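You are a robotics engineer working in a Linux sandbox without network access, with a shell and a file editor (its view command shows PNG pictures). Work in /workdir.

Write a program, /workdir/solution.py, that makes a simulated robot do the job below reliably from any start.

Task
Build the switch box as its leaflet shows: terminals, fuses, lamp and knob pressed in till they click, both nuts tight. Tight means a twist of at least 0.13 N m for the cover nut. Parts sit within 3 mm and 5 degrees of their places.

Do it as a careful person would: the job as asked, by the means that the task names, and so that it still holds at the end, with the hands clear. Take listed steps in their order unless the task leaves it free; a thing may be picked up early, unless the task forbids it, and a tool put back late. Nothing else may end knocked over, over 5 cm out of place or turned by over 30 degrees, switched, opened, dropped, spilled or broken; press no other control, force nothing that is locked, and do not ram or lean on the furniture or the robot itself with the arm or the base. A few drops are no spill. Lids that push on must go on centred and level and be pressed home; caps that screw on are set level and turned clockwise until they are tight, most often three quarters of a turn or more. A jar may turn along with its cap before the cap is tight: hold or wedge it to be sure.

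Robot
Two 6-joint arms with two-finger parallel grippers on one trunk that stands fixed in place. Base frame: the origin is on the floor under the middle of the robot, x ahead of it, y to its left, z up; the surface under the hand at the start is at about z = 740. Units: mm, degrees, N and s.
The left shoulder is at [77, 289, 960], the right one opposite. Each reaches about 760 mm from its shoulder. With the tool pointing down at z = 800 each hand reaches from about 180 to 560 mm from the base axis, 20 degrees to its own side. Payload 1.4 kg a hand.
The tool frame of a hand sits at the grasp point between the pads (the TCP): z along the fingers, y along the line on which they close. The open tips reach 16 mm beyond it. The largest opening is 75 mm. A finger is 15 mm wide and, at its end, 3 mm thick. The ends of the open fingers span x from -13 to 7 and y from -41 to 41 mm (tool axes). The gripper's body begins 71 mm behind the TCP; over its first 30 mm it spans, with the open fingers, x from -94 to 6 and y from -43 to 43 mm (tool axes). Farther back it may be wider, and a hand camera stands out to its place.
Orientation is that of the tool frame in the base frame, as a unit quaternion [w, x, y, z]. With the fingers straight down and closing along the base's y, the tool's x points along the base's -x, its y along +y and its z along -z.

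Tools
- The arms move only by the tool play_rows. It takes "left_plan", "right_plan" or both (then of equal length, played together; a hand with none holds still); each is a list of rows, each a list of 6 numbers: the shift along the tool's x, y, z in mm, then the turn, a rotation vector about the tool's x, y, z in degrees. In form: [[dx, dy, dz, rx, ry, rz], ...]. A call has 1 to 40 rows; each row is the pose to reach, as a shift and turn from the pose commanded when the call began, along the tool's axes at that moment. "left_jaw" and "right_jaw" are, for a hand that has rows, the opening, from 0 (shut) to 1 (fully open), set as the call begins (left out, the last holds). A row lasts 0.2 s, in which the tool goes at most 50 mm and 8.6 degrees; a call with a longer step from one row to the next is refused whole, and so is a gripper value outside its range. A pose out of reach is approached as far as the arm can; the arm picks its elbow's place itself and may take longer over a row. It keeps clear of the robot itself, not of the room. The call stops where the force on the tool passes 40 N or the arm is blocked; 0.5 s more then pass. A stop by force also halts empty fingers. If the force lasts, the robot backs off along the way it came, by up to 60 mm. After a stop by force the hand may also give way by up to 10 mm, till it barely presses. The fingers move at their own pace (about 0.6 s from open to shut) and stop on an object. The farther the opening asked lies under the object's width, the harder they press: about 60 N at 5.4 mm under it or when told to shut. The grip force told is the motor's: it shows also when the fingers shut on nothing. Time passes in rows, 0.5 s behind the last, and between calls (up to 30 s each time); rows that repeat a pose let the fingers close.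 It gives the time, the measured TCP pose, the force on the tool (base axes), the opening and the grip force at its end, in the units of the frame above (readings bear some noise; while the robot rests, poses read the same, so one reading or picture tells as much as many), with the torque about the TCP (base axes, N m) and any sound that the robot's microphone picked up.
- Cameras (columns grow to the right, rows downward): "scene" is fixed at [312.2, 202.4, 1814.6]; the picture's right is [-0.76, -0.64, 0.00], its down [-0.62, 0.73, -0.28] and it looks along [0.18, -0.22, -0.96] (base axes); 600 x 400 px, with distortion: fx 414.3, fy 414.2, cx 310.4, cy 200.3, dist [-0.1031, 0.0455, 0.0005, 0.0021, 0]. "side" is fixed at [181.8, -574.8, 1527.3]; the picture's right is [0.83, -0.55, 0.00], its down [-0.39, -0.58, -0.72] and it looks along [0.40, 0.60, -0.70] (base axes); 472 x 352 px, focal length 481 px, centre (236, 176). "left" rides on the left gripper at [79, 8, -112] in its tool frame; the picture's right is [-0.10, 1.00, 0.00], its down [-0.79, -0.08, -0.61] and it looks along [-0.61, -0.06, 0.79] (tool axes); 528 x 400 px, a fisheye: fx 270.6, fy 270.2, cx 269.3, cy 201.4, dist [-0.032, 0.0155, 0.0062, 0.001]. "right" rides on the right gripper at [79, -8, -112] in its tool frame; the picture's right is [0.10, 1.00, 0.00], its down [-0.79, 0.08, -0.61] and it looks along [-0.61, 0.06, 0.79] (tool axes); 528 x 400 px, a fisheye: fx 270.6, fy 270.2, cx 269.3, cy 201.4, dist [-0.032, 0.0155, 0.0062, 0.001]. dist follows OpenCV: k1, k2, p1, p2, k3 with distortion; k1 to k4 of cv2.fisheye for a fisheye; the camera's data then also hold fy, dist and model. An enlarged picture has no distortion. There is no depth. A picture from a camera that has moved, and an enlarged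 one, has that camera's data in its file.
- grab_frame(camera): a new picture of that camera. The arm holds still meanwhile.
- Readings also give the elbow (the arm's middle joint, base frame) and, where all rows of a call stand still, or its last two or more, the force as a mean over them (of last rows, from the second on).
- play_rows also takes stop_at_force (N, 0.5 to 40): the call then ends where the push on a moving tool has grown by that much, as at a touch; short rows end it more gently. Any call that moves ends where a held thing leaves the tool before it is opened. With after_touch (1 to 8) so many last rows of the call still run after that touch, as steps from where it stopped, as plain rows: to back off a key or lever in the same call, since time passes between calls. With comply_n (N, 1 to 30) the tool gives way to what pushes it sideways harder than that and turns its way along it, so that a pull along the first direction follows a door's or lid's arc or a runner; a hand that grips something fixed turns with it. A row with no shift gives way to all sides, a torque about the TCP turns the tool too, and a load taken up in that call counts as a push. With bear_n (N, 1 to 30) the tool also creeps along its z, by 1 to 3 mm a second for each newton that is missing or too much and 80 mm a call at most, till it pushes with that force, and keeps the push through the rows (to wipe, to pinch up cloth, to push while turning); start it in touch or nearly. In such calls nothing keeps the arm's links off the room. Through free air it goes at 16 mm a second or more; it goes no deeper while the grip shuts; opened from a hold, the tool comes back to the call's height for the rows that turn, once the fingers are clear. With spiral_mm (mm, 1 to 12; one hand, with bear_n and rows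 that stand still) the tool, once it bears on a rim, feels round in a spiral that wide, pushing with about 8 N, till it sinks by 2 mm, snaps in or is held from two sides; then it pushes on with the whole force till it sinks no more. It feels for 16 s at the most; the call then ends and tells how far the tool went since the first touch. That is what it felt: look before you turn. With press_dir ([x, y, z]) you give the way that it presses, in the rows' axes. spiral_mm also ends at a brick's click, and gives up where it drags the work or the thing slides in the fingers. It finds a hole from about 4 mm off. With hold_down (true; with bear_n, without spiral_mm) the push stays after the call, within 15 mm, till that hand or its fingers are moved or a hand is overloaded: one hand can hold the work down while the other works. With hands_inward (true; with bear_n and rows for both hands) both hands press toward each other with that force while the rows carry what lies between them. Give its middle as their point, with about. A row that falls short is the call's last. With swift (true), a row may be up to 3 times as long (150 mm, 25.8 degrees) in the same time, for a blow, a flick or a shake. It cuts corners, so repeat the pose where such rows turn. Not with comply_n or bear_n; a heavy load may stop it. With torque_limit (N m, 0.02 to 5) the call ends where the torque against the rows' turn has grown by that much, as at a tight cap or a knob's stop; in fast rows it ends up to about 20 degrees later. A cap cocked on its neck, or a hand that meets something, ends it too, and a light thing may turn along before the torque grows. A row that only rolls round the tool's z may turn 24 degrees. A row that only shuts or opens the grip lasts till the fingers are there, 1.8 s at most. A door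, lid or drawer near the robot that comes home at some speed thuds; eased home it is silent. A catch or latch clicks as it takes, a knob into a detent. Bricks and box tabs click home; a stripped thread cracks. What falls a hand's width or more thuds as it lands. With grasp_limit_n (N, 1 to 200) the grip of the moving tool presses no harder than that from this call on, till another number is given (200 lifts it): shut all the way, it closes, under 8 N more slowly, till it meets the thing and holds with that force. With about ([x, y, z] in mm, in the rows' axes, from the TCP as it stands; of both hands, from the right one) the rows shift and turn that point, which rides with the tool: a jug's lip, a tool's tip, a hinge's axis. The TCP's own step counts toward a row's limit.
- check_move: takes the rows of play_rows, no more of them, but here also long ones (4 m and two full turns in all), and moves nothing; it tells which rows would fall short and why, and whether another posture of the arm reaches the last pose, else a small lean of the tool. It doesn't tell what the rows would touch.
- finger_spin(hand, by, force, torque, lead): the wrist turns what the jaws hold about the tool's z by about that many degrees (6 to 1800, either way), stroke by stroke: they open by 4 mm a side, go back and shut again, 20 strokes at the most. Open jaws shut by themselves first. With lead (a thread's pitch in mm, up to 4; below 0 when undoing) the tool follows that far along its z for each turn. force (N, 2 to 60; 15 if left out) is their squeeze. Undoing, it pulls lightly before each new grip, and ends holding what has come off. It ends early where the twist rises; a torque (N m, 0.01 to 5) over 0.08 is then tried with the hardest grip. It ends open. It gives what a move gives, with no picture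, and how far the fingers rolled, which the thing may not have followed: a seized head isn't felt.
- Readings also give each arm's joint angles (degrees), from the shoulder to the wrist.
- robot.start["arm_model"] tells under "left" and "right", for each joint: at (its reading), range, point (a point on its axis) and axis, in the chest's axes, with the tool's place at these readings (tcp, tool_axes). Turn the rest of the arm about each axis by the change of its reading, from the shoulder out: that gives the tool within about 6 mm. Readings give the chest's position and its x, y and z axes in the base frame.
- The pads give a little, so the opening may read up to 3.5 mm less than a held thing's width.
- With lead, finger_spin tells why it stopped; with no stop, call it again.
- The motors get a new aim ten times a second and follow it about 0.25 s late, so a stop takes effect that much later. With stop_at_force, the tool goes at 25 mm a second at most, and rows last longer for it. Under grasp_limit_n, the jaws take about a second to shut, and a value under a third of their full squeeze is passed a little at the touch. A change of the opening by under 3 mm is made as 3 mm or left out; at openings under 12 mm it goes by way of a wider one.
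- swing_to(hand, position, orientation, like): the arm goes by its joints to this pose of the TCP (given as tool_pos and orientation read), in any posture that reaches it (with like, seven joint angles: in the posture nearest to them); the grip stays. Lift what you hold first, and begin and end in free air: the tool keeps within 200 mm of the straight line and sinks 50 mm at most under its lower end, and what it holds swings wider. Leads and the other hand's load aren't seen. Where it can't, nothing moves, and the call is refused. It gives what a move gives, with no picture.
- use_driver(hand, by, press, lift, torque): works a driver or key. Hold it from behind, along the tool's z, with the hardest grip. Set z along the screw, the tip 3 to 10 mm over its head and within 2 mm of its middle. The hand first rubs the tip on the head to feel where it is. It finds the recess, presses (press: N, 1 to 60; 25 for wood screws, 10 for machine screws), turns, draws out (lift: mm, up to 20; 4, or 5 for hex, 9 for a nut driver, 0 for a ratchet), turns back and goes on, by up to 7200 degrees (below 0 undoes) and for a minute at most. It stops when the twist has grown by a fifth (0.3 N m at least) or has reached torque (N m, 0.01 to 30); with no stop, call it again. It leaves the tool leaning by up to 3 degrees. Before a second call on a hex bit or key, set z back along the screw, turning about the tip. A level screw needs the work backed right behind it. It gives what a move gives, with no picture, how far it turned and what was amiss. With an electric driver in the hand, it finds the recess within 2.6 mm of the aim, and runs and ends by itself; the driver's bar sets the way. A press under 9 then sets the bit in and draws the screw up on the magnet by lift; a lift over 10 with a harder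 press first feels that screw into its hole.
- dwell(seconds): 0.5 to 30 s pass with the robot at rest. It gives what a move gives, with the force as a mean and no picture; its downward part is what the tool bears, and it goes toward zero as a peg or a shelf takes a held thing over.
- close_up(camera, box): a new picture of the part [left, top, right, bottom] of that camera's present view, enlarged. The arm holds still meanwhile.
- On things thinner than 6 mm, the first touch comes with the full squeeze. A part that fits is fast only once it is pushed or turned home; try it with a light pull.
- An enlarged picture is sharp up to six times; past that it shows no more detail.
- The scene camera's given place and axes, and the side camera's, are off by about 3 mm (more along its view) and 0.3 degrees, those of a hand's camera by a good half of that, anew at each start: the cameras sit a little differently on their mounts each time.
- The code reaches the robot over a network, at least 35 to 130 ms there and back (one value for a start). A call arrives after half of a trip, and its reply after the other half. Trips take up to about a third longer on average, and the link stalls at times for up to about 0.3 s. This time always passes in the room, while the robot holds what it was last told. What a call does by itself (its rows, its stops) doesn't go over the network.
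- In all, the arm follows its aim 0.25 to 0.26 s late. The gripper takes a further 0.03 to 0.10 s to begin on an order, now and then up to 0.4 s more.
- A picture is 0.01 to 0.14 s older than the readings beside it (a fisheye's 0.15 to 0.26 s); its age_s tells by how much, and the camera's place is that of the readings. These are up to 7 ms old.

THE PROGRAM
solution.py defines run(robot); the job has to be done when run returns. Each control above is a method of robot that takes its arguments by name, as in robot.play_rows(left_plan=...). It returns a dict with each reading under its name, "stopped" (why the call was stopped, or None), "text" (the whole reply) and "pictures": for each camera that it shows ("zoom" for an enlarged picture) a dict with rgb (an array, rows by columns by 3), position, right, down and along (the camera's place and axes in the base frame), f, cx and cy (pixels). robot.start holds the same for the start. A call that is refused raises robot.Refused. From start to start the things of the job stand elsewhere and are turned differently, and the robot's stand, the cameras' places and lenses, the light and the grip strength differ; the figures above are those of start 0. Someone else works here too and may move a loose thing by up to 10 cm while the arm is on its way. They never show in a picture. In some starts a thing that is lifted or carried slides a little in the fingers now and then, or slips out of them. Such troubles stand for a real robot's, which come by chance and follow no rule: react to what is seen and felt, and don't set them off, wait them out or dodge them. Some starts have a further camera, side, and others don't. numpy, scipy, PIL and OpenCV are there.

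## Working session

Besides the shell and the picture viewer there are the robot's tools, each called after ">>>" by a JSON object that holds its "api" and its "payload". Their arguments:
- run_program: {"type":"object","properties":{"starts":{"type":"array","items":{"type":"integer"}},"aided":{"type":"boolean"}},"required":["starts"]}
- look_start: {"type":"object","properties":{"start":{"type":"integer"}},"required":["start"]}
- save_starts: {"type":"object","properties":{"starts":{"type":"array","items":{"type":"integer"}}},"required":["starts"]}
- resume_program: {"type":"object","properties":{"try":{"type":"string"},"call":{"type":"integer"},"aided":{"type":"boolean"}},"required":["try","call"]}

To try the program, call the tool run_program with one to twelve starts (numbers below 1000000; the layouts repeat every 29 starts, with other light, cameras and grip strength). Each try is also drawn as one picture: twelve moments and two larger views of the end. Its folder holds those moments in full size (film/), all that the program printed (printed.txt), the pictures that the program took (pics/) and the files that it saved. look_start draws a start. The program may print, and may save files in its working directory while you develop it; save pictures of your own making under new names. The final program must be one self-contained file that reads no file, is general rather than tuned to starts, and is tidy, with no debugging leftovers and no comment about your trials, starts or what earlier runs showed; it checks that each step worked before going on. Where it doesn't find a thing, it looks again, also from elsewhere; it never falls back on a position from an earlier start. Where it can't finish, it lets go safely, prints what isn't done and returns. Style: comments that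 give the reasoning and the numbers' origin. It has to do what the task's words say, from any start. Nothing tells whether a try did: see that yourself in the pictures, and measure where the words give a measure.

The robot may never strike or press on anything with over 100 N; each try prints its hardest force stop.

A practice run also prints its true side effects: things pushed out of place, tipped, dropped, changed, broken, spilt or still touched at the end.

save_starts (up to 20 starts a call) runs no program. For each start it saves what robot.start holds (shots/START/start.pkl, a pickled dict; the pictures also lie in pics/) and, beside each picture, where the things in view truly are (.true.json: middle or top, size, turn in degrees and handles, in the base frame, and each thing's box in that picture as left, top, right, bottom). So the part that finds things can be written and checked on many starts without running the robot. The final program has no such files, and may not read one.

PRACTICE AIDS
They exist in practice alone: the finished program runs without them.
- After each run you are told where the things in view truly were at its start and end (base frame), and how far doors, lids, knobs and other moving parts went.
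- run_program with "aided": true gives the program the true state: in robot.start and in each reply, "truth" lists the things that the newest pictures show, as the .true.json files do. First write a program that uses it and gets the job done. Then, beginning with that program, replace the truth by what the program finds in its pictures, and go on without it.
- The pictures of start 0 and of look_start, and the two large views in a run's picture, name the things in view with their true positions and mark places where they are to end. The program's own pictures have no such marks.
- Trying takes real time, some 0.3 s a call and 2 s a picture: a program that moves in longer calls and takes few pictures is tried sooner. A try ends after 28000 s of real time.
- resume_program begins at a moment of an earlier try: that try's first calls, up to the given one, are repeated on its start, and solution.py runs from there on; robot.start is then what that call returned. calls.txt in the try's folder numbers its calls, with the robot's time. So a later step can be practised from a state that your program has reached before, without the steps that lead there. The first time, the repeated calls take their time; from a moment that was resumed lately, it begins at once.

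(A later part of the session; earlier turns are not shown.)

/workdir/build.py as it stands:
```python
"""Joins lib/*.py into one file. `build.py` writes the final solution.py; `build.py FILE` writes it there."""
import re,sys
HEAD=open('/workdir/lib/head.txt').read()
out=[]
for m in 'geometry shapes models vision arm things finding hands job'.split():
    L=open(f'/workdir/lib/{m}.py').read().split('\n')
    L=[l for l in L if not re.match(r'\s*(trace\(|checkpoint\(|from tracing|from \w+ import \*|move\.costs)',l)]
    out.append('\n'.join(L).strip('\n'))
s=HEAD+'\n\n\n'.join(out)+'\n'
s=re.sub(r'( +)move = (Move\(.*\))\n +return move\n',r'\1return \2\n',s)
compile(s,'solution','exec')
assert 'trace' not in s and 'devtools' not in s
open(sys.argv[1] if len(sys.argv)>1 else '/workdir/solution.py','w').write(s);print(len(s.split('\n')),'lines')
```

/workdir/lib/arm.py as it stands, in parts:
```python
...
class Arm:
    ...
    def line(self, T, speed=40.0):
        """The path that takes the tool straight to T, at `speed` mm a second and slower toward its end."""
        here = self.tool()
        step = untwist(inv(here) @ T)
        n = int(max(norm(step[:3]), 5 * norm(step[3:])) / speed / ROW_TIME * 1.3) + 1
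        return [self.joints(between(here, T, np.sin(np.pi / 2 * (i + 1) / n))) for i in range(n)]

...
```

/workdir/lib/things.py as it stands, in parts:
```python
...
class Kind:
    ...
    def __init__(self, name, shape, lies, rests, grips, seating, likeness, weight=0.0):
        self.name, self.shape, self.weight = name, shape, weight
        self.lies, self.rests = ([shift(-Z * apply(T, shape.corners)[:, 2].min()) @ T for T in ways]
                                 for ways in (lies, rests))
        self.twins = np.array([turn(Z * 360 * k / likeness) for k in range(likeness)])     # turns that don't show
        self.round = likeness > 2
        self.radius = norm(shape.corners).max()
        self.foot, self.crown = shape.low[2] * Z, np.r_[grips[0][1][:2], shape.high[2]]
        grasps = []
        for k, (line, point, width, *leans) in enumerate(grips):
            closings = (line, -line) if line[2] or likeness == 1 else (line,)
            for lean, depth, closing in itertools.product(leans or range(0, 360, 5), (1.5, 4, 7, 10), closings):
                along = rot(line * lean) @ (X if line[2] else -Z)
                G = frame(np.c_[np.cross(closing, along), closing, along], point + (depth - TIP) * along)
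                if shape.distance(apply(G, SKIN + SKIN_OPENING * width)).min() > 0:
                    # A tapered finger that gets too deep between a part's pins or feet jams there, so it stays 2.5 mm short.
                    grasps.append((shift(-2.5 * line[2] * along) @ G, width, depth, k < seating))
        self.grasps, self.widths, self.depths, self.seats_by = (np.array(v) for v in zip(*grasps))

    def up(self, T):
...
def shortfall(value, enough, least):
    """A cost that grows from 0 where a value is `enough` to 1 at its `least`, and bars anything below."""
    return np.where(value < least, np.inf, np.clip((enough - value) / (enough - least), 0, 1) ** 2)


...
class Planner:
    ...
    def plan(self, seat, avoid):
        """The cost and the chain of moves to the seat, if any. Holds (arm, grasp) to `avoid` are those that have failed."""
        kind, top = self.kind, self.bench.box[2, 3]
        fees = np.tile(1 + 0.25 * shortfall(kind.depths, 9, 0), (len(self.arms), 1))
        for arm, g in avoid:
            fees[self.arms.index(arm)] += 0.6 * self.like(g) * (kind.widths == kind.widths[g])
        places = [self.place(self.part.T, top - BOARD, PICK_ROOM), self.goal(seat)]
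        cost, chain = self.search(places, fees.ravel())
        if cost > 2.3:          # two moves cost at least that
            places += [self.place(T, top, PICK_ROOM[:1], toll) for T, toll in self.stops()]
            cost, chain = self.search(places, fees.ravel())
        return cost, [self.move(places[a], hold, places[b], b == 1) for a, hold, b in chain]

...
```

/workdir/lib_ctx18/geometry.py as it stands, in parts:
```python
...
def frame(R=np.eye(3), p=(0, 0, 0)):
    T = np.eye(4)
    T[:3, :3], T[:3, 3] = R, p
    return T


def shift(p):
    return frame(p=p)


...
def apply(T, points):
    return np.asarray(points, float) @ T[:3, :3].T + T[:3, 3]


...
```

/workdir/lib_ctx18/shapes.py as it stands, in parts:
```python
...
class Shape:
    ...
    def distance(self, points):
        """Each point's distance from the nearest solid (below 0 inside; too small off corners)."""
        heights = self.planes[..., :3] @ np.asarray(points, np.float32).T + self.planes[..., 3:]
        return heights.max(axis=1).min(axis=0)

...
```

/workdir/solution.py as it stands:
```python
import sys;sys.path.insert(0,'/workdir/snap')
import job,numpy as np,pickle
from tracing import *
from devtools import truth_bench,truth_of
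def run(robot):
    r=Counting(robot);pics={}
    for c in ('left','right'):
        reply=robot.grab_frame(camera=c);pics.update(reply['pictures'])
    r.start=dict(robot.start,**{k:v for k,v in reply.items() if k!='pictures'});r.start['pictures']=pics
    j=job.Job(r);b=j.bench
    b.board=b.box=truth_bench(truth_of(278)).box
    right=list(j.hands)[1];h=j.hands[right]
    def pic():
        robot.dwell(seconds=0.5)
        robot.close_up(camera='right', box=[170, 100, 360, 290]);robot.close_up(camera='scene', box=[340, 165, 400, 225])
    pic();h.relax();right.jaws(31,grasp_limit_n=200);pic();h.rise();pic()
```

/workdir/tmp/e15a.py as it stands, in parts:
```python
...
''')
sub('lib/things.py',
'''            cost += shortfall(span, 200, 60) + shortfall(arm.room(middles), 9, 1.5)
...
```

```bash
cd /workdir; cat lib/devtools.py; grep -n "def fuse_shape" -A14 lib/models.py; grep -n "def terminal_shape" -A16 lib/models.py;  grep -n "def grommet_shape" -A10 lib/models.py; diff <(sed 's/ [0-9.]*s / /; s/ [0-9]*s *$//' tmp/p2_v5.txt) <(sed 's/ [0-9.]*s / /; s/ [0-9]*s *$//' tmp/p2_B.txt) | head -90
```

```text
import sys,json,glob,pickle,time
from things import *
from PIL import Image
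np.set_printoptions(precision=2,suppress=True,linewidth=200)
KINDS={'cover panel':COVER,'cable grommet':GROMMET,'cover nut':NUT,'fuse carrier':FUSE,'pilot lamp':LAMP,'fluted knob':KNOB,'grey terminal':TERMINAL,'blue terminal':TERMINAL,'green terminal':TERMINAL}
TONES={'cover panel':'pale','cable grommet':'dark','cover nut':'brass','fuse carrier':'pale','pilot lamp':'red','fluted knob':'dark','grey terminal':'pale','blue terminal':'blue','green terminal':'green'}
def truth_of(i):
    th={}
    for f in glob.glob(f'/workdir/shots/{i%29}/pics/*.true.json'):
        for t in json.load(open(f))['things']: th[(t['name'],tuple(t['centre']))]=t
    return list(th.values())
def truth_bench(th):
    c=[t for t in th if t['name']=='switch box'][0]['centre'];B=shift([c[0],c[1],752]);parts=[]
    for t in th:
        if t['name'] in KINDS:
            k=KINDS[t['name']];T=shift(t['centre'])@turn(Z*(t['yaw']+90))@turn(X*t['tilt'])
            if k is COVER: T=shift([t['centre'][0],t['centre'][1],767])
            parts.append(Part(t['name'],k,TONES[t['name']],T))
    return Bench(parts,B,B)
class FakeRobot:
    def __init__(s,i): s.start=pickle.load(open(f'/workdir/shots/{i}/start.pkl','rb'))
def draw(view,items,scale=1,gain=1.0):
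    im=np.clip(cv2.resize(view.rgb,None,fx=scale,fy=scale,interpolation=cv2.INTER_CUBIC)*gain,0,255).astype(np.uint8)
    for it in items:
        sh,T=it[:2];col=it[2] if len(it)>2 else (255,0,255)
        p,t=view.visible(sh,T)
        for u,v in (view.project(apply(T,p))+.5)*scale-.5:
            cv2.circle(im,(int(u*16),int(v*16)),10,col,-1,cv2.LINE_AA,4)
    return im
def sheet(ims,cols,name='/workdir/tmp/m.png'):
    h=max(i.shape[0] for i in ims);w=max(i.shape[1] for i in ims)
    W=np.zeros((h*((len(ims)+cols-1)//cols),w*cols,3),np.uint8)
    for i,m in enumerate(ims): W[(i//cols)*h:(i//cols)*h+m.shape[0],(i%cols)*w:(i%cols)*w+m.shape[1]]=m
    Image.fromarray(W).save(name)
def describe(m,B):
    def tl(T):
        T=T@m.grasp;return f"{'CD' if T[2,0]<0 else 'BD'}{angle(T[:3,2],-Z):.0f}"
    e=inv(B)@m.end
    return f"{m.arm.hand[0]} w{m.width:.0f} d{m.part.kind.depths[m.index]} {tl(m.start)}>{tl(m.end)} ({m.costs[0]:.1f},{m.costs[1]:.1f})"+('' if m.last else f"@{e[0,3]:.0f},{e[1,3]:.0f},{e[2,3]:.0f}")

def load_dbg(f):
    import things
    d=pickle.load(open(f,'rb'))
    def sh(n,w=0): return gripper_shape(round(w)) if n=='gripper' else getattr(things,n) if n.isupper() else getattr(things,n.upper()).shape
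    v=View(dict(rgb=d['rgb'],f=d['f'],cx=d['centre'][0]+.5,cy=d['centre'][1]+.5),d['T'],[(sh(n,w),T,g) for n,T,g,w in d['screens']])
    return d['what'],v,d['items']
102:def fuse_shape():
103-    s = Shape(1.3)
104-    s.soft_block((-21, -9, -4), (21, 9, 14), 1.5)
105-    for m in (1, -1):
106-        s.rod(m * 12, 0, 2.95, -11, -4, 'hs')
107-        s.paint('brass')
108-        s.rod(m * 12, 0, 1.3, -14, -11, 'l')
109-    return s.done()
110-
111-
112-def grommet_shape():
113-    s = Shape(1.3)
114-    s.block(-10.6, 10.6, -2.02, 2.02, -8.7, 12.6, '')
115-    for m in (1, -1):
116-        flange = [(m * y, z) for y, z in ((6.55, 12.6), (6.55, -12.6), (3.53, -12.6), (2.02, -9.6), (2.02, 12.6))]
92:def terminal_shape():
93-    s = Shape(1.3)
94-    s.soft_block((-20, -7, -8), (20, 7, 14), 0.8)
95-    for m in (1, -1):
96-        s.prism([(m * 20, -8), (m * 20, -14), (m * 13.4, -14), (m * 11.3, -10.9), (m * 11.3, -8)], 1, -7, 7)
97-        s.circle(m * 9, 0, 14.4, 3.2)
98-        s.line(*[(m * 20.1, y, z) for y, z in rectangle(-4, 4, -3, 5) + [(-4, -3)]])
99-    return s.done()
100-
101-
102-def fuse_shape():
103-    s = Shape(1.3)
104-    s.soft_block((-21, -9, -4), (21, 9, 14), 1.5)
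105-    for m in (1, -1):
106-        s.rod(m * 12, 0, 2.95, -11, -4, 'hs')
107-        s.paint('brass')
108-        s.rod(m * 12, 0, 1.3, -14, -11, 'l')
112:def grommet_shape():
113-    s = Shape(1.3)
114-    s.block(-10.6, 10.6, -2.02, 2.02, -8.7, 12.6, '')
115-    for m in (1, -1):
116-        flange = [(m * y, z) for y, z in ((6.55, 12.6), (6.55, -12.6), (3.53, -12.6), (2.02, -9.6), (2.02, 12.6))]
117-        s.prism(flange, 0, -14.05, 14.05, 'lh')
118-        for y, z in flange[:3]:
119-            s.line((-14.05, y, z), (14.05, y, z))
120-        s.line(*[(m * x, y, 12.6) for x, y in ((14.05, 2.02), (10.6, 2.02), (10.6, -2.02), (14.05, -2.02))])
121-        s.line((m * 10.6, 2.02, -8.7), (m * 10.6, -2.02, -8.7))
122-    return s.done()
32c32
<    fuse car r w42 d4.0 CD25>CD25 (0.0,0.0)@-90,-190,9 | r w42 d4.0 BD35>CD55 (0.0,0.6)@35,-175,16 | r w42 d1.5 CD20>CD20 (0.0,0.0) 
---
>    fuse car r w18 d4.0 CD30>CD30 (0.0,0.0)@-90,-190,9 | r w42 d4.0 BD35>CD55 (0.0,0.6)@35,-175,16 | r w42 d1.5 CD20>CD20 (0.0,0.0) 
54c54
<    green te r w22 d1.5 CD0>CD0 (0.0,0.0)@-110,-149,7 | r w40 d1.5 BD35>CD55 (0.0,0.0)@-130,-70,14 | l w40 d7.0 BD5>BD5 (0.0,0.0) 
---
>    green te r w22 d4.0 CD10>CD10 (0.0,0.0)@-110,-149,7 | r w40 d1.5 BD35>CD55 (0.0,0.0)@-130,-70,14 | l w40 d7.0 BD5>BD5 (0.0,0.0) 
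70c70
<    fuse car r w42 d4.0 BD5>BD5 (0.0,0.0)@-130,-90,9 | r w42 d1.5 BD35>CD55 (0.0,1.4) 
---
>    fuse car r w18 d7.0 CD20>CD20 (0.0,0.0)@-130,-170,9 | r w42 d1.5 BD35>CD55 (0.0,1.4) 
84c84
<    fuse car r w42 d7.0 BD1>BD0 (0.0,0.1)@-130,-290,9 | r w42 d1.5 CD50>BD40 (0.0,0.1)@35,-235,16 | r w18 d1.5 CD40>CD40 (0.0,0.4) 
---
>    fuse car r w18 d7.0 CD20>CD20 (0.0,0.0)@-130,-290,9 | r w42 d1.5 CD50>BD40 (0.0,0.1)@35,-235,16 | r w18 d1.5 CD40>CD40 (0.0,0.4) 
94c94
<    blue ter r w22 d1.5 BD0>CD0 (0.0,0.0)@-70,-250,7 | r w40 d1.5 BD35>CD55 (0.0,0.0)@-130,190,14 | l w40 d1.5 CD40>CD40 (0.0,0.2) 
---
>    blue ter r w22 d4.0 CD10>CD10 (0.0,0.0)@-70,-250,7 | r w40 d1.5 BD35>CD55 (0.0,0.0)@-130,190,14 | l w40 d1.5 CD40>CD40 (0.0,0.2) 
96c96
<    fuse car r w42 d4.0 CD0>BD0 (0.0,0.0)@-110,-210,9 | r w42 d1.5 BD35>CD55 (0.0,1.4) 
---
>    fuse car r w18 d7.0 CD20>CD20 (0.0,0.0)@-110,-210,9 | r w42 d1.5 BD35>CD55 (0.0,1.4) 
106c106
<    green te r w40 d4.0 CD0>CD0 (0.1,0.0)@-131,-69,7 | r w40 d1.5 BD35>CD55 (0.0,0.0)@-131,-69,14 | l w40 d10.0 CD30>CD30 (0.0,0.1) 
---
>    green te r w22 d4.0 CD10>CD10 (0.0,0.0)@-131,11,7 | l w40 d1.5 BD35>CD55 (0.0,0.0)@-131,-69,14 | l w40 d10.0 CD30>CD30 (0.0,0.1) 
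110c110
<    fuse car r w42 d4.0 CD0>CD0 (0.0,0.0)@-131,-289,9 | r w42 d1.5 CD50>BD40 (0.0,0.1)@34,-234,16 | r w18 d1.5 CD25>CD25 (0.0,0.2) 
---
>    fuse car r w18 d7.0 CD20>CD20 (0.0,0.0)@-51,-289,9 | r w42 d1.5 CD50>BD40 (0.0,0.1)@34,-234,16 | r w18 d1.5 CD25>CD25 (0.0,0.2) 
124c124
<    fuse car r w42 d4.0 CD0>BD0 (0.0,0.0)@-90,-230,9 | r w42 d4.0 BD35>CD55 (0.0,0.2)@35,-174,16 | r w42 d1.5 CD25>CD25 (0.0,0.1) 
---
>    fuse car r w18 d7.0 CD20>CD20 (0.0,0.0)@-130,-70,9 | r w42 d4.0 BD35>CD55 (0.0,0.2)@35,-174,16 | r w42 d1.5 CD25>CD25 (0.0,0.1) 
137c137
<    fuse car r w42 d4.0 CD10>CD10 (0.0,0.0)@-130,-50,9 | r w42 d1.5 CD50>BD40 (0.0,0.1)@35,-235,16 | r w18 d1.5 CD40>CD40 (0.0,0.4) 
---
>    fuse car r w18 d7.0 CD20>CD20 (0.0,0.0)@-130,-210,9 | r w42 d1.5 CD50>BD40 (0.0,0.1)@35,-235,16 | r w18 d1.5 CD40>CD40 (0.0,0.4) 
160c160
<    blue ter r w22 d1.5 CD0>CD0 (0.0,0.0)@-130,-291,7 | r w40 d1.5 BD35>CD55 (0.0,0.0)@-130,-111,14 | r w40 d10.0 CD25>CD25 (0.0,0.4) 
---
>    blue ter r w22 d4.0 CD10>CD10 (0.0,0.0)@-130,129,7 | r w40 d1.5 BD35>CD55 (0.0,0.0)@-130,-111,14 | r w40 d10.0 CD25>CD25 (0.0,0.4) 
175,176c175,176
<    grey ter r w22 d4.0 CD31>CD10 (0.1,0.1)@-130,-30,7 | l w40 d1.5 BD35>CD55 (0.0,0.0)@-130,290,14 | l w40 d1.5 CD25>CD25 (0.0,0.4) 
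<    fuse car r w18 d4.0 CD15>CD15 (0.0,0.0)@-70,-170,9 | r w42 d1.5 BD35>CD55 (0.0,1.4) 
---
>    grey ter r w22 d4.0 CD36>CD15 (0.1,0.0)@-130,-30,7 | l w40 d1.5 BD35>CD55 (0.0,0.0)@-130,290,14 | l w40 d1.5 CD25>CD25 (0.0,0.4) 
>    fuse car r w18 d7.0 CD20>CD20 (0.0,0.0)@-70,-170,9 | r w42 d1.5 BD35>CD55 (0.0,1.4) 
199c199
<    green te l w22 d1.5 BD12>CD10 (0.0,0.0)@-130,89,7 | l w40 d1.5 BD35>CD55 (0.0,0.0)@-50,169,14 | l w40 d7.0 CD40>CD40 (0.0,0.2) 
---
>    green te l w22 d4.0 BD12>CD10 (0.0,0.0)@-130,89,7 | l w40 d1.5 BD35>CD55 (0.0,0.0)@-50,169,14 | l w40 d7.0 CD40>CD40 (0.0,0.2) 
213c213
<    blue ter r w40 d4.0 BD17>CD0 (0.1,0.0)@-130,-211,7 | r w40 d1.5 BD35>CD55 (0.0,0.0)@-130,-131,14 | l w40 d4.0 CD0>BD0 (0.0,0.1) 
---
>    blue ter l w22 d4.0 BD13>CD10 (0.0,0.0)@-130,-131,7 | r w40 d1.5 BD35>CD55 (0.0,0.0)@-130,-131,14 | l w40 d4.0 CD0>BD0 (0.0,0.1) 
215c215
<    grey ter r w22 d1.5 CD18>CD30 (0.3,0.0)@-130,-211,7 | r w40 d1.5 BD35>CD55 (0.0,0.0)@-130,-131,14 | l w40 d4.0 CD20>CD20 (0.0,0.2) 
---
>    grey ter r w22 d1.5 CD18>CD30 (0.1,0.0)@-130,-211,7 | r w40 d1.5 BD35>CD55 (0.0,0.0)@-130,-131,14 | l w40 d4.0 CD20>CD20 (0.0,0.2) 
229,230c229,230
<    fuse car r w42 d4.0 CD0>CD0 (0.0,0.0)@-130,-90,9 | r w42 d1.5 BD35>CD55 (0.0,1.4) 
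<    fuse car r w18 d4.0 CD5>CD5 (0.0,0.0)@-70,-250,9 | r w42 d1.5 CD50>BD40 (0.0,0.1)@35,-235,16 | r w18 d1.5 CD25>CD25 (0.0,0.2) 
---
>    fuse car r w18 d7.0 CD20>CD20 (0.0,0.0)@-50,-150,9 | r w42 d1.5 BD35>CD55 (0.0,1.4) 
>    fuse car r w18 d7.0 CD20>CD20 (0.0,0.0)@-130,-90,9 | r w42 d1.5 CD50>BD40 (0.0,0.1)@35,-235,16 | r w18 d1.5 CD25>CD25 (0.0,0.2) 
239c239
<    green te r w40 d1.5 CD18>BD10 (0.0,0.0)@-130,-290,7 | r w40 d1.5 BD35>CD55 (0.0,0.0)@-130,30,14 | l w40 d10.0 BD0>CD0 (0.0,0.0) 
---
>    green te l w22 d4.0 BD23>CD10 (0.0,0.0)@-130,190,7 | l w40 d1.5 BD35>CD55 (0.0,0.0)@-130,30,14 | l w40 d10.0 BD0>CD0 (0.0,0.0) 
243c243
<    fuse car r w18 d4.0 CD30>CD30 (0.0,0.0)@-130,-210,9 | r w42 d1.5 CD50>BD40 (0.0,0.1)@35,-235,16 | r w18 d1.5 CD45>CD45 (0.1,0.4) 
---
>    fuse car r w18 d4.0 CD30>CD30 (0.0,0.0)@-130,-290,9 | r w42 d1.5 CD50>BD40 (0.0,0.1)@35,-235,16 | r w18 d1.5 CD45>CD45 (0.1,0.4) 
254c254
<    grey ter r w22 d1.5 CD25>CD25 (0.0,0.0)@-130,-129,7 | r w40 d1.5 BD35>CD55 (0.0,0.0)@-130,-129,14 | l w40 d1.5 CD25>CD25 (0.0,0.4) 
---
>    grey ter r w22 d4.0 CD25>CD25 (0.0,0.0)@-130,-129,7 | r w40 d1.5 BD35>CD55 (0.0,0.0)@-130,-129,14 | l w40 d1.5 CD25>CD25 (0.0,0.4) 
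268c268
<    fuse car r w42 d4.0 CD0>CD0 (0.0,0.0)@-130,-290,9 | r w42 d1.5 BD35>CD55 (0.0,1.4) 
---
>    fuse car r w18 d7.0 CD20>CD20 (0.0,0.0)@-130,-130,9 | r w42 d1.5 BD35>CD55 (0.0,1.4) 
281c281
<    fuse car r w18 d4.0 CD20>CD20 (0.3,0.0)@-130,-290,9 | r w42 d1.5 BD35>CD55 (0.0,1.4) 
---
>    fuse car r w18 d7.0 CD20>CD20 (0.4,0.0)@-130,-290,9 | r w42 d1.5 BD35>CD55 (0.0,1.4) 
294c294
<    fuse car r w42 d4.0 CD0>CD0 (0.0,0.0)@-130,-290,9 | r w42 d1.5 BD35>CD55 (0.0,1.5) 
```

```bash
cd /workdir; python3 - <<'E'
p='lib/things.py';s=open(p).read()
old=s[s.index("            closings = (line, -line)"):s.index("        self.grasps, self.widths, self.depths, self.seats_by")]
new='''            closings = (line, -line) if line[2] or likeness == 1 else (line,)
            # A tapered finger that gets deep between a part's pins or feet jams there, so it stays shallow and 2.5 mm short.
            depths, short = ((1.5, 4), 2.5) if line[2] else ((1.5, 4, 7, 10), 0)
            for lean, depth, closing in itertools.product(leans or range(0, 360, 5), depths, closings):
                along = rot(line * lean) @ (X if line[2] else -Z)
                G = frame(np.c_[np.cross(closing, along), closing, along], point + (depth - TIP) * along)
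                if shape.distance(apply(G, SKIN + SKIN_OPENING * width)).min() > 0:
                    grasps.append((G @ shift(-Z * short), width, depth, k < seating))
'''
s=s.replace(old,new)
old='''        fees = np.tile(1 + 0.25 * shortfall(kind.depths, 9, 0), (len(self.arms), 1))
'''
new='''        # Deep grips are surer, and so are those that keep the fingers out from between pins or feet.
        fees = np.tile(1 + 0.25 * shortfall(kind.depths, 9, 0) + 0.3 * np.abs(kind.grasps[:, 2, 1]), (len(self.arms), 1))
'''
assert old in s
s=s.replace(old,new)
open(p,'w').write(s)
E
(python3 tmp/p2.py -v $(seq 0 14) > tmp/p2_C1.txt 2>&1 &  python3 tmp/p2.py -v $(seq 15 28) > tmp/p2_C2.txt 2>&1; wait); cat tmp/p2_C1.txt tmp/p2_C2.txt > tmp/p2_C.txt; wc -l tmp/p2_C.txt;  diff <(sed 's/ [0-9.]*s / /; s/ [0-9]*s *$//' tmp/p2_v5.txt) <(sed 's/ [0-9.]*s / /; s/ [0-9]*s *$//' tmp/p2_C.txt) | grep '^[<>]' | cut -c1-190
```

```text
381 tmp/p2_C.txt
<    fuse car r w18 d4.0 CD30>CD30 (0.0,0.0)@-129,-70,9 | r w42 d1.5 BD35>CD55 (0.0,1.4) 
>    fuse car r w42 d4.0 CD30>CD30 (0.1,0.0)@-129,-290,9 | r w42 d1.5 BD35>CD55 (0.0,1.4) 
<    green te r w22 d1.5 CD0>CD0 (0.0,0.0)@-110,-149,7 | r w40 d1.5 BD35>CD55 (0.0,0.0)@-130,-70,14 | l w40 d7.0 BD5>BD5 (0.0,0.0) 
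>    green te r w40 d1.5 CD25>CD25 (0.0,0.0)@-110,-149,7 | r w40 d1.5 BD35>CD55 (0.0,0.0)@-130,-70,14 | l w40 d7.0 BD5>BD5 (0.0,0.0) 
<    blue ter r w22 d1.5 BD0>CD0 (0.0,0.0)@-70,-250,7 | r w40 d1.5 BD35>CD55 (0.0,0.0)@-130,190,14 | l w40 d1.5 CD40>CD40 (0.0,0.2) 
>    blue ter r w22 d4.0 CD10>CD10 (0.0,0.0)@-70,-250,7 | r w40 d1.5 BD35>CD55 (0.0,0.0)@-130,190,14 | l w40 d1.5 CD40>CD40 (0.0,0.2) 
<    blue ter r w22 d1.5 CD0>CD0 (0.0,0.0)@-130,-291,7 | r w40 d1.5 BD35>CD55 (0.0,0.0)@-130,-111,14 | r w40 d10.0 CD25>CD25 (0.0,0.4) 
>    blue ter r w40 d1.5 CD20>CD20 (0.0,0.0)@-130,-111,7 | r w40 d1.5 BD35>CD55 (0.0,0.0)@-130,-111,14 | r w40 d10.0 CD25>CD25 (0.0,0.4) 
<    grey ter r w22 d4.0 CD31>CD10 (0.1,0.1)@-130,-30,7 | l w40 d1.5 BD35>CD55 (0.0,0.0)@-130,290,14 | l w40 d1.5 CD25>CD25 (0.0,0.4) 
<    fuse car r w18 d4.0 CD15>CD15 (0.0,0.0)@-70,-170,9 | r w42 d1.5 BD35>CD55 (0.0,1.4) 
>    grey ter r w22 d4.0 CD36>CD15 (0.1,0.0)@-130,-30,7 | l w40 d1.5 BD35>CD55 (0.0,0.0)@-130,290,14 | l w40 d1.5 CD25>CD25 (0.0,0.4) 
>    fuse car r w42 d1.5 CD35>CD35 (0.0,0.0)@-70,-250,9 | r w42 d1.5 BD35>CD55 (0.0,1.4) 
<    grey ter r w22 d1.5 CD26>BD0 (0.1,0.0)@-130,-91,7 | l w40 d1.5 BD35>CD55 (0.0,0.0)@-130,-91,14 | l w40 d4.0 CD20>CD20 (0.0,0.3) 
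>    grey ter r w40 d1.5 CD24>BD10 (0.2,0.0)@-130,-291,7 | r w40 d1.5 BD35>CD55 (0.0,0.0)@-130,-91,14 | l w40 d4.0 CD20>CD20 (0.0,0.3) 
<    green te l w22 d1.5 BD12>CD10 (0.0,0.0)@-130,89,7 | l w40 d1.5 BD35>CD55 (0.0,0.0)@-50,169,14 | l w40 d7.0 CD40>CD40 (0.0,0.2) 
>    green te r w40 d1.5 BD16>CD5 (0.0,0.0)@-130,9,7 | r w40 d1.5 BD35>CD55 (0.0,0.0)@-130,89,14 | l w40 d7.0 CD40>CD40 (0.0,0.2) 
<    grey ter r w22 d1.5 CD18>CD30 (0.3,0.0)@-130,-211,7 | r w40 d1.5 BD35>CD55 (0.0,0.0)@-130,-131,14 | l w40 d4.0 CD20>CD20 (0.0,0.2) 
>    grey ter r w22 d1.5 CD18>CD30 (0.1,0.0)@-130,-211,7 | r w40 d1.5 BD35>CD55 (0.0,0.0)@-130,-131,14 | l w40 d4.0 CD20>CD20 (0.0,0.2) 
<    fuse car r w18 d4.0 CD5>CD5 (0.0,0.0)@-70,-250,9 | r w42 d1.5 CD50>BD40 (0.0,0.1)@35,-235,16 | r w18 d1.5 CD25>CD25 (0.0,0.2) 
>    fuse car r w42 d4.0 CD10>CD10 (0.0,0.0)@-130,-10,9 | r w42 d1.5 CD50>BD40 (0.0,0.1)@35,-235,16 | r w18 d1.5 CD25>CD25 (0.0,0.2) 
<    fuse car r w18 d4.0 CD30>CD30 (0.0,0.0)@-130,-210,9 | r w42 d1.5 CD50>BD40 (0.0,0.1)@35,-235,16 | r w18 d1.5 CD45>CD45 (0.1,0.4) 
>    fuse car r w18 d4.0 CD30>CD30 (0.0,0.0)@-130,-290,9 | r w42 d1.5 CD50>BD40 (0.0,0.1)@35,-235,16 | r w18 d1.5 CD45>CD45 (0.1,0.4) 
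<    grey ter r w22 d1.5 CD25>CD25 (0.0,0.0)@-130,-129,7 | r w40 d1.5 BD35>CD55 (0.0,0.0)@-130,-129,14 | l w40 d1.5 CD25>CD25 (0.0,0.4) 
>    grey ter r w22 d4.0 CD25>CD25 (0.0,0.0)@-130,-129,7 | r w40 d1.5 BD35>CD55 (0.0,0.0)@-130,-129,14 | l w40 d1.5 CD25>CD25 (0.0,0.4) 
<    fuse car r w18 d4.0 CD20>CD20 (0.3,0.0)@-130,-290,9 | r w42 d1.5 BD35>CD55 (0.0,1.4) 
>    fuse car r w42 d4.0 CD0>BD0 (0.5,0.0)@-130,-290,9 | r w42 d1.5 BD35>CD55 (0.0,1.4) 
<    green te r w22 d1.5 CD20>CD20 (0.0,0.0)@-130,-70,7 | l w40 d1.5 BD35>CD55 (0.0,0.0)@-130,10,14 | l w40 d10.0 CD0>BD0 (0.0,0.0) 
>    green te r w40 d1.5 CD20>CD20 (0.0,0.0)@-130,-70,7 | r w40 d1.5 BD35>CD55 (0.0,0.0)@-130,-70,14 | l w40 d10.0 CD0>BD0 (0.0,0.0) 
<    fuse car r w18 d1.5 CD35>CD35 (0.0,0.0)@-130,-290,9 | r w42 d1.5 BD35>CD55 (0.0,1.7) 
>    fuse car r w18 d4.0 CD35>CD35 (0.0,0.0)@-130,-290,9 | r w42 d1.5 BD35>CD55 (0.0,1.7) 
<    grey ter r w22 d1.5 CD30>CD30 (0.5,0.0)@-130,51,7 | l w40 d1.5 BD35>CD55 (0.0,0.0)@-130,-69,14 | l w40 d1.5 CD25>CD25 (0.0,0.4) 
>    grey ter r w22 d4.0 CD30>CD30 (0.5,0.0)@-130,51,7 | l w40 d1.5 BD35>CD55 (0.0,0.0)@-130,-69,14 | l w40 d1.5 CD25>CD25 (0.0,0.4) 
<    fuse car r w18 d1.5 CD35>CD35 (1.1,0.0)@-70,-169,9 | r w42 d1.5 CD50>BD40 (0.0,0.1)@35,-234,16 | r w18 d1.5 CD30>CD30 (0.0,0.3) 
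>    fuse car r w18 d4.0 CD35>CD35 (1.1,0.0)@-70,-169,9 | r w42 d1.5 CD50>BD40 (0.0,0.1)@35,-234,16 | r w18 d1.5 CD30>CD30 (0.0,0.3) 
<    fuse car r w18 d4.0 CD5>CD5 (0.0,0.0)@-131,-290,9 | r w42 d1.5 CD50>BD40 (0.0,0.1)@34,-235,16 | r w18 d1.5 CD25>CD25 (0.0,0.2) 
>    fuse car r w42 d4.0 CD5>CD5 (0.0,0.0)@-131,-210,9 | r w42 d1.5 CD50>BD40 (0.0,0.1)@34,-235,16 | r w18 d1.5 CD25>CD25 (0.0,0.2) 
```

```bash
cd /workdir; awk '/moves/{l=$1} /w22|w18 d[0-9.]* [A-Z0-9>]* \([0-9.,]*\)@/{print l": "$0}' tmp/p2_C.txt | cut -c1-100; python3 build.py; cp solution.py good/v6.py; wc solution.py; python3 -c "
import ast;ast.parse(open('/workdir/solution.py').read())"; diff good/v5.py good/v6.py
```

```text
7:    blue ter 5.5s r w22 d4.0 CD10>CD10 (0.0,0.0)@-70,-250,7 | r w40 d1.5 BD35>CD55 (0.0,0.0)@-130,
7:    fuse car 1.7s r w18 d4.0 CD25>CD25 (0.0,0.0)@-110,-210,9 | r w42 d4.0 BD35>CD55 (0.0,0.3)@35,-
10:    fuse car 0.8s r w18 d4.0 CD30>CD30 (0.0,0.0)@-130,-210,9 | r w42 d1.5 BD35>CD55 (0.0,1.5) 
13:    grey ter 9.3s r w22 d4.0 CD36>CD15 (0.1,0.0)@-130,-30,7 | l w40 d1.5 BD35>CD55 (0.0,0.0)@-130
15:    fuse car 0.9s r w18 d4.0 CD30>CD30 (0.0,0.0)@-130,-191,9 | r w42 d1.5 BD35>CD55 (0.0,1.4) 
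16:    grey ter 9.5s r w22 d1.5 CD18>CD30 (0.1,0.0)@-130,-211,7 | r w40 d1.5 BD35>CD55 (0.0,0.0)@-13
18:    fuse car 1.1s r w18 d4.0 CD30>CD30 (0.0,0.0)@-130,-290,9 | r w42 d1.5 CD50>BD40 (0.0,0.1)@35,
19:    grey ter 2.9s r w22 d4.0 CD25>CD25 (0.0,0.0)@-130,-129,7 | r w40 d1.5 BD35>CD55 (0.0,0.0)@-13
23:    fuse car 0.9s r w18 d4.0 CD35>CD35 (0.0,0.0)@-130,-290,9 | r w42 d1.5 BD35>CD55 (0.0,1.7) 
26:    fuse car 1.3s l w18 d1.5 CD50>BD40 (0.1,0.4)@-131,290,21 | l w18 d1.5 BD45>CD45 (0.0,0.4) 
27:    grey ter 4.5s r w22 d4.0 CD30>CD30 (0.5,0.0)@-130,51,7 | l w40 d1.5 BD35>CD55 (0.0,0.0)@-130,
27:    fuse car 1.6s r w18 d4.0 CD35>CD35 (1.1,0.0)@-70,-169,9 | r w42 d1.5 CD50>BD40 (0.0,0.1)@35,-
2442 lines
  2441  17256 129417 solution.py
807c807
<         self.aim, self.aim_known = self.q.copy(), False
---
>         self.aim, self.aim_known, self.told_to_shut = self.q.copy(), False, False
907a908
>             self.told_to_shut = opening == 0
1061c1062,1064
<             for lean, depth, closing in itertools.product(leans or range(0, 360, 5), (1.5, 4, 7, 10), closings):
---
>             # A tapered finger that gets deep between a part's pins or feet jams there, so it stays shallow and 2.5 mm short.
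>             depths, short = ((1.5, 4), 2.5) if line[2] else ((1.5, 4, 7, 10), 0)
>             for lean, depth, closing in itertools.product(leans or range(0, 360, 5), depths, closings):
1065c1068
<                     grasps.append((G, width, depth, k < seating))
---
>                     grasps.append((G @ shift(-Z * short), width, depth, k < seating))
1335c1338,1339
<         fees = np.tile(1 + 0.25 * shortfall(kind.depths, 9, 0), (len(self.arms), 1))
---
>         # Deep grips are surer, and so are those that keep the fingers out from between pins or feet.
>         fees = np.tile(1 + 0.25 * shortfall(kind.depths, 9, 0) + 0.3 * np.abs(kind.grasps[:, 2, 1]), (len(self.arms), 1))
1972c1976,1980
<         if self.part and (self.part.seated or arm.opening < 5):
---
>         if not self.part:
>             arm.load, self.width = (0, None), arm.opening
>         # A stop may come just as the fingers shut on something, and that must not be carried off unawares.
>         caught = not self.part and arm.told_to_shut and arm.opening > 3
>         if caught or self.part and (self.part.seated or arm.opening < 5):
```

```bash
cd /workdir; rm -rf snap; cp -r lib snap; sed 's/^STOP=0$/STOP=0.03/' exp/dev.py > solution.py; grep -n "^STOP" solution.py; cat tmp/sm.sh; cat lib/tracing.py
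```

```text
9:STOP=0.03
for r in /workdir/runs/$1*; do echo "== $r"; grep -e PLAN -e TROUBLE -e INSPECT -e tighten -e landed -e "SURVEY missing \['" $r/trace.txt | sed 's/stopped in row \([0-9]*\).*measured one/row \1/; s/  */ /g; s/\[ /[/g; s/\(landed [^]]*\] [^]]*\]\).*/\1/; s/^\[\([0-9]*\) [0-9]*s\]/\1/' | cut -c1-${2:-170}; done
"""Development only: lines with trace(...) are stripped from the final program."""
import numpy as np,os,time,pickle
np.set_printoptions(precision=2,suppress=True,linewidth=250)
S=dict(n=0,on=False,robot=None,t0=time.time(),pics=True)
def fmt(a):
    if isinstance(a,(float,np.floating)): return f'{a:.2f}'
    return str(a)
def trace(*a,view=None,items=()):
    if not S['on']: return
    tag=''
    if view is not None and S['pics']:
        from devtools import draw,Image
        S['n']+=1;tag=f" #{S['n']}";os.makedirs('dbg',exist_ok=True)
        Image.fromarray(draw(view,items,1.5,1.4)).save(f"dbg/{S['n']:03d}.jpg",quality=88)
        import things
        names={id(getattr(things,k)):k for k in('BOX','FIXTURES')};names.update({id(k.shape):k.name for k in vars(things).values() if type(k).__name__=='Kind'})
        def nm(sh): return names.get(id(sh),'gripper')
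        with open(f"dbg/{S['n']:03d}.pkl",'wb') as f: pickle.dump(dict(what=a[0],call=S['robot'].calls if S['robot'] else 0,rgb=view.rgb,f=view.f,centre=view.centre,T=view.T,items=[(nm(i[0]),i[1]) for i in items],screens=[(nm(sh),T,g,sh.high[1] if nm(sh)!='gripper' else 2*(abs(sh.hulls[0][0,1])-.4)) for sh,T,g in view.screens]),f)
    r=S['robot']
    with open('trace.txt','a') as f: print(f"[{r.calls if r else ''} {time.time()-S['t0']:.0f}s]",*map(fmt,a),tag,file=f)
class Counting:
    def __init__(s,robot): s.r=robot;s.start=robot.start;s.Refused=robot.Refused;s.calls=0;s.time=0;s.truth=robot.start.get('truth');S['robot']=s;S['on']=True
    def __getattr__(s,n):
        f=getattr(s.r,n)
        def g(**k):
            r=f(**k);s.calls+=1;s.last=r
            if r.get('truth'): s.truth=r['truth']
            s.time=r.get('time_s',getattr(s,'time',0))
            return r
        return g

def checkpoint(obj,tag=''):
    """Saves the program's state, so that resume_program can go on from this call."""
    r=S['robot']
    if not S['on'] or r is None: return
    os.makedirs('ckpt',exist_ok=True)
    class P(pickle.Pickler):
        def persistent_id(s,o):
            if o is r: return 'robot'
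            if o is r.Refused: return 'refused'
            if type(o).__name__=='Kind': return 'kind:'+o.name
            if isinstance(o,dict) and 'pictures' in o and 'text' in o: return 'reply'
    with open(f'ckpt/{r.calls:04d}.pkl','wb') as f: P(f).dump((obj,S['n']))
    trace('CKPT',r.calls,tag,'t=',getattr(r,'time',0))
def restore(robot,name,call):
    import things
    r=Counting(robot);r.calls=call
    class U(pickle.Unpickler):
        def persistent_load(s,i):
            if i=='robot': return r
            if i=='refused': return robot.Refused
            if i=='reply': return robot.start
            return getattr(things,i[5:].upper())
    obj,S['n']=U(open(f'/workdir/runs/{name}/ckpt/{call:04d}.pkl','rb')).load()
    return obj
```

>>> {"api": "run_program", "payload": {"starts": [7,10,13,27], "aided": true}}

```text
start 7: the program ran to its end; ended at 1643 s after 822 calls; force stops 0; side effects: none; picture: runs/067_start7/film.png
truly, at the start (base frame, mm): cable grommet middle [420.0, -89.0, 765.0], turned 88.0 degrees; cable grommet middle [610.0, -25.0, 765.0], turned -106.0 degrees; cover panel middle [606.0, 195.0, 776.0], turned -90.0 degrees; grey terminal middle [632.0, -354.0, 759.0], turned 170.0 degrees; blue terminal middle [333.0, -273.0, 747.0], turned -78.0 degrees; green terminal middle [441.0, -193.0, 759.0], turned -173.0 degrees; fuse carrier middle [396.0, -194.0, 761.0], turned 39.0 degrees; cover nut middle [449.0, 274.0, 759.0], turned -145.0 degrees; fuse carrier middle [603.0, -259.0, 761.0], turned 111.0 degrees; cover nut middle [345.0, -189.0, 747.0], turned 87.0 degrees; pilot lamp middle [556.0, -325.0, 768.0], turned 90.0 degrees; fluted knob middle [488.0, -200.0, 760.0], turned 90.0 degrees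; folded work shirt middle [490.0, 496.0, 769.0], turned -89.0 degrees; folded work shirt middle [507.0, 501.0, 749.0], turned -91.0 degrees; switch box middle [521.0, -30.0, 781.0], turned -90.0 degrees; assembly board middle [521.0, -30.0, 752.0], turned -90.0 degrees
truly, at the end (base frame, mm): cable grommet middle [489.0, -120.0, 781.0], turned 88.0 degrees; cable grommet middle [494.0, 60.0, 781.0], turned -92.0 degrees; cover panel middle [522.0, -32.0, 806.0], turned -92.0 degrees; grey terminal middle [539.0, 19.0, 771.0], turned 88.0 degrees; blue terminal middle [539.0, 2.0, 771.0], turned -92.0 degrees; green terminal middle [538.0, -15.0, 771.0], turned 88.0 degrees; fuse carrier middle [537.0, -47.0, 774.0], turned -92.0 degrees; cover nut middle [524.0, 45.0, 803.0], turned -86.0 degrees; fuse carrier middle [536.0, -77.0, 774.0], turned -92.0 degrees; cover nut middle [519.0, -107.0, 803.0], turned 113.0 degrees; pilot lamp middle [485.0, -70.0, 796.0], turned 125.0 degrees; fluted knob middle [487.0, 10.0, 804.0], turned 103.0 degrees; ear defenders middle [100.0, -900.0, 1001.0], turned 170.0 degrees; folded work shirt middle [490.0, 496.0, 769.0], turned -89.0 degrees; folded work shirt middle [507.0, 501.0, 749.0], turned -91.0 degrees; safety goggles middle [-100.0, -800.0, 997.0], turned -170.0 degrees
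green terminal: injected stop in insert/enter/press
grey terminal: injected stop in lay
grey terminal: injected stop in insert/enter/land
cover nut: injected stop in screw
cover nut: injected stop in screw/tighten
The switch box is built.

start 10: the program ran to its end; ended at 1599 s after 753 calls; force stops 0; side effects: none; picture: runs/067_start10/film.png
truly, at the start (base frame, mm): cable grommet middle [422.0, 190.0, 765.0], turned -15.0 degrees; cable grommet middle [365.0, 220.0, 765.0], turned 14.0 degrees; cover panel middle [606.0, 345.0, 776.0], turned -90.0 degrees; grey terminal middle [654.0, -108.0, 759.0], turned 179.0 degrees; blue terminal middle [338.0, -103.0, 747.0], turned 40.0 degrees; green terminal middle [422.0, -113.0, 759.0], turned -105.0 degrees; fuse carrier middle [503.0, -104.0, 761.0], turned 155.0 degrees; cover nut middle [444.0, 465.0, 751.0], turned -1.0 degrees; fuse carrier middle [600.0, -89.0, 761.0], turned 91.0 degrees; cover nut middle [403.0, -21.0, 759.0], turned 104.0 degrees; pilot lamp middle [556.0, -175.0, 768.0], turned 90.0 degrees; fluted knob middle [459.0, -61.0, 760.0], turned 97.0 degrees; switch box middle [521.0, 120.0, 781.0], turned -90.0 degrees; assembly board middle [521.0, 120.0, 752.0], turned -90.0 degrees
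truly, at the end (base frame, mm): cable grommet middle [491.0, 210.0, 781.0], turned -90.0 degrees; cable grommet middle [491.0, 31.0, 781.0], turned 90.0 degrees; cover panel middle [521.0, 121.0, 806.0], turned -90.0 degrees; grey terminal middle [537.0, 171.0, 771.0], turned -90.0 degrees; blue terminal middle [537.0, 154.0, 771.0], turned -89.0 degrees; green terminal middle [537.0, 137.0, 771.0], turned -90.0 degrees; fuse carrier middle [537.0, 75.0, 774.0], turned -90.0 degrees; cover nut middle [521.0, 45.0, 803.0], turned -51.0 degrees; fuse carrier middle [537.0, 105.0, 774.0], turned -90.0 degrees; cover nut middle [521.0, 197.0, 803.0], turned 14.0 degrees; pilot lamp middle [485.0, 81.0, 796.0], turned 31.0 degrees; fluted knob middle [485.0, 160.0, 804.0], turned -9.0 degrees; ear defenders middle [100.0, -750.0, 1001.0], turned 170.0 degrees; safety goggles middle [-100.0, -650.0, 997.0], turned -170.0 degrees; top tool cabinet drawer middle [-100.0, -617.0, 872.0], slid to 0.0 (shut 0.0, open 375.0); second tool cabinet drawer middle [-100.0, -617.0, 779.0], slid to 0.0 (shut 0.0, open 375.0)
truly, parts that move: top tool cabinet drawer slides from 0 (shut) to 375 (open) mm: 0 at the start, 0 to 0 on the way, 0 at the end; second tool cabinet drawer slides from 0 (shut) to 375 (open) mm: 0 at the start, 0 to 0 on the way, 0 at the end
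blue terminal: injected stop in pick
grey terminal: the fingers do not get the grey terminal
The switch box is built.

start 13: the program ran to its end; ended at 1837 s after 1003 calls; force stops 0; side effects: none; picture: runs/067_start13/film.png
truly, at the start (base frame, mm): cable grommet middle [512.0, 200.0, 765.0], turned -105.0 degrees; cable grommet middle [393.0, 314.0, 765.0], turned -81.0 degrees; cover panel middle [606.0, 295.0, 776.0], turned -90.0 degrees; grey terminal middle [626.0, -273.0, 754.0], turned -92.0 degrees; blue terminal middle [326.0, -131.0, 747.0], turned -39.0 degrees; green terminal middle [419.0, -77.0, 759.0], turned -52.0 degrees; fuse carrier middle [541.0, -134.0, 761.0], turned 86.0 degrees; cover nut middle [456.0, 341.0, 759.0], turned -177.0 degrees; fuse carrier middle [510.0, -86.0, 761.0], turned -163.0 degrees; cover nut middle [371.0, -121.0, 759.0], turned -6.0 degrees; pilot lamp middle [556.0, -225.0, 768.0], turned 90.0 degrees; fluted knob middle [606.0, -92.0, 760.0], turned 101.0 degrees; switch box middle [521.0, 70.0, 781.0], turned -90.0 degrees; assembly board middle [521.0, 70.0, 752.0], turned -90.0 degrees
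truly, at the end (base frame, mm): cable grommet middle [490.0, 160.0, 781.0], turned -89.0 degrees; cable grommet middle [492.0, -20.0, 781.0], turned -89.0 degrees; cover panel middle [521.0, 70.0, 806.0], turned -89.0 degrees; grey terminal middle [536.0, 120.0, 771.0], turned 90.0 degrees; blue terminal middle [536.0, 103.0, 771.0], turned 91.0 degrees; green terminal middle [537.0, 86.0, 771.0], turned 91.0 degrees; fuse carrier middle [536.0, 54.0, 774.0], turned -89.0 degrees; cover nut middle [520.0, 145.0, 803.0], turned -110.0 degrees; fuse carrier middle [537.0, 24.0, 774.0], turned -89.0 degrees; cover nut middle [522.0, -7.0, 803.0], turned -27.0 degrees; pilot lamp middle [486.0, 29.0, 796.0], turned 39.0 degrees; fluted knob middle [484.0, 109.0, 804.0], turned -168.0 degrees; ear defenders middle [100.0, -800.0, 1001.0], turned 170.0 degrees; safety goggles middle [-100.0, -700.0, 997.0], turned -170.0 degrees; top tool cabinet drawer middle [-100.0, -667.0, 872.0], slid to 0.0 (shut 0.0, open 375.0); folded work shirt middle [490.0, 596.0, 769.0], turned -89.0 degrees
truly, parts that move: top tool cabinet drawer slides from 0 (shut) to 375 (open) mm: 0 at the start, 0 to 0 on the way, 0 at the end
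blue terminal: injected stop in lay/release/rise
grey terminal: the grey terminal had to be shoved into the open
fuse carrier: the fuse carrier is not where it was
cover nut: injected stop in screw
cover nut: stopped in row 17 (left hand): the held thing left the tool; the commanded pose is now the measured one
cover nut: injected stop in screw
fluted knob: injected stop in insert/enter/press
fluted knob: injected stop in insert/release/rise
The switch box is built.

start 27: the program ran to its end; ended at 2114 s after 1063 calls; force stops 0; side effects: none; picture: runs/067_start27/film.png
truly, at the start (base frame, mm): cable grommet middle [335.0, 53.0, 746.0], turned 47.0 degrees; cable grommet middle [517.0, 290.0, 765.0], turned -14.0 degrees; cover panel middle [606.0, 295.0, 776.0], turned -90.0 degrees; grey terminal middle [645.0, -81.0, 759.0], turned 138.0 degrees; blue terminal middle [324.0, -150.0, 747.0], turned -128.0 degrees; green terminal middle [471.0, -142.0, 759.0], turned -159.0 degrees; fuse carrier middle [544.0, -76.0, 761.0], turned 89.0 degrees; cover nut middle [457.0, 353.0, 759.0], turned 106.0 degrees; fuse carrier middle [602.0, -168.0, 761.0], turned 34.0 degrees; cover nut middle [365.0, -80.0, 759.0], turned -105.0 degrees; pilot lamp middle [556.0, -225.0, 768.0], turned 90.0 degrees; fluted knob middle [415.0, -166.0, 760.0], turned 5.0 degrees; switch box middle [521.0, 70.0, 781.0], turned -90.0 degrees; assembly board middle [521.0, 70.0, 752.0], turned -90.0 degrees
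truly, at the end (base frame, mm): cable grommet middle [489.0, -24.0, 781.0], turned -90.0 degrees; cable grommet middle [487.0, 156.0, 781.0], turned 91.0 degrees; cover panel middle [519.0, 64.0, 806.0], turned -90.0 degrees; grey terminal middle [533.0, 115.0, 771.0], turned 90.0 degrees; blue terminal middle [534.0, 98.0, 771.0], turned -89.0 degrees; green terminal middle [534.0, 81.0, 771.0], turned -90.0 degrees; fuse carrier middle [534.0, 49.0, 774.0], turned -90.0 degrees; cover nut middle [517.0, 141.0, 803.0], turned 166.0 degrees; fuse carrier middle [534.0, 19.0, 774.0], turned -90.0 degrees; cover nut middle [518.0, -11.0, 803.0], turned 156.0 degrees; pilot lamp middle [483.0, 24.0, 796.0], turned 52.0 degrees; fluted knob middle [482.0, 105.0, 804.0], turned 19.0 degrees; ear defenders middle [100.0, -800.0, 1001.0], turned 170.0 degrees; safety goggles middle [-100.0, -700.0, 997.0], turned -170.0 degrees; top tool cabinet drawer middle [-100.0, -667.0, 872.0], slid to 0.0 (shut 0.0, open 375.0); folded work shirt middle [489.0, 596.0, 769.0], turned -89.0 degrees
truly, parts that move: top tool cabinet drawer slides from 0 (shut) to 375 (open) mm: 0 at the start, 0 to 0 on the way, 0 at the end
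grey terminal: the grey terminal had to be shoved into the open
grey terminal: injected stop in pick
grey terminal: injected stop in lay
fuse carrier: injected stop in pick
fuse carrier: injected stop in insert/enter/press
fuse carrier: injected stop in pick
cable grommet: injected stop in insert/release/relax
cable grommet: injected stop in insert/enter/back_off
cover panel: injected stop in pick
cover panel: injected stop in insert/press_home/press
cover panel: injected stop in push/press_home/press
cover panel: injected stop in push
cover panel: injected stop in push
The switch box is built.
```

```bash
cd /workdir; cp good/v6.py solution.py; grep -n -i "trace\|checkpoint\|devtools\|open(" solution.py
```

```text
(no output)
```

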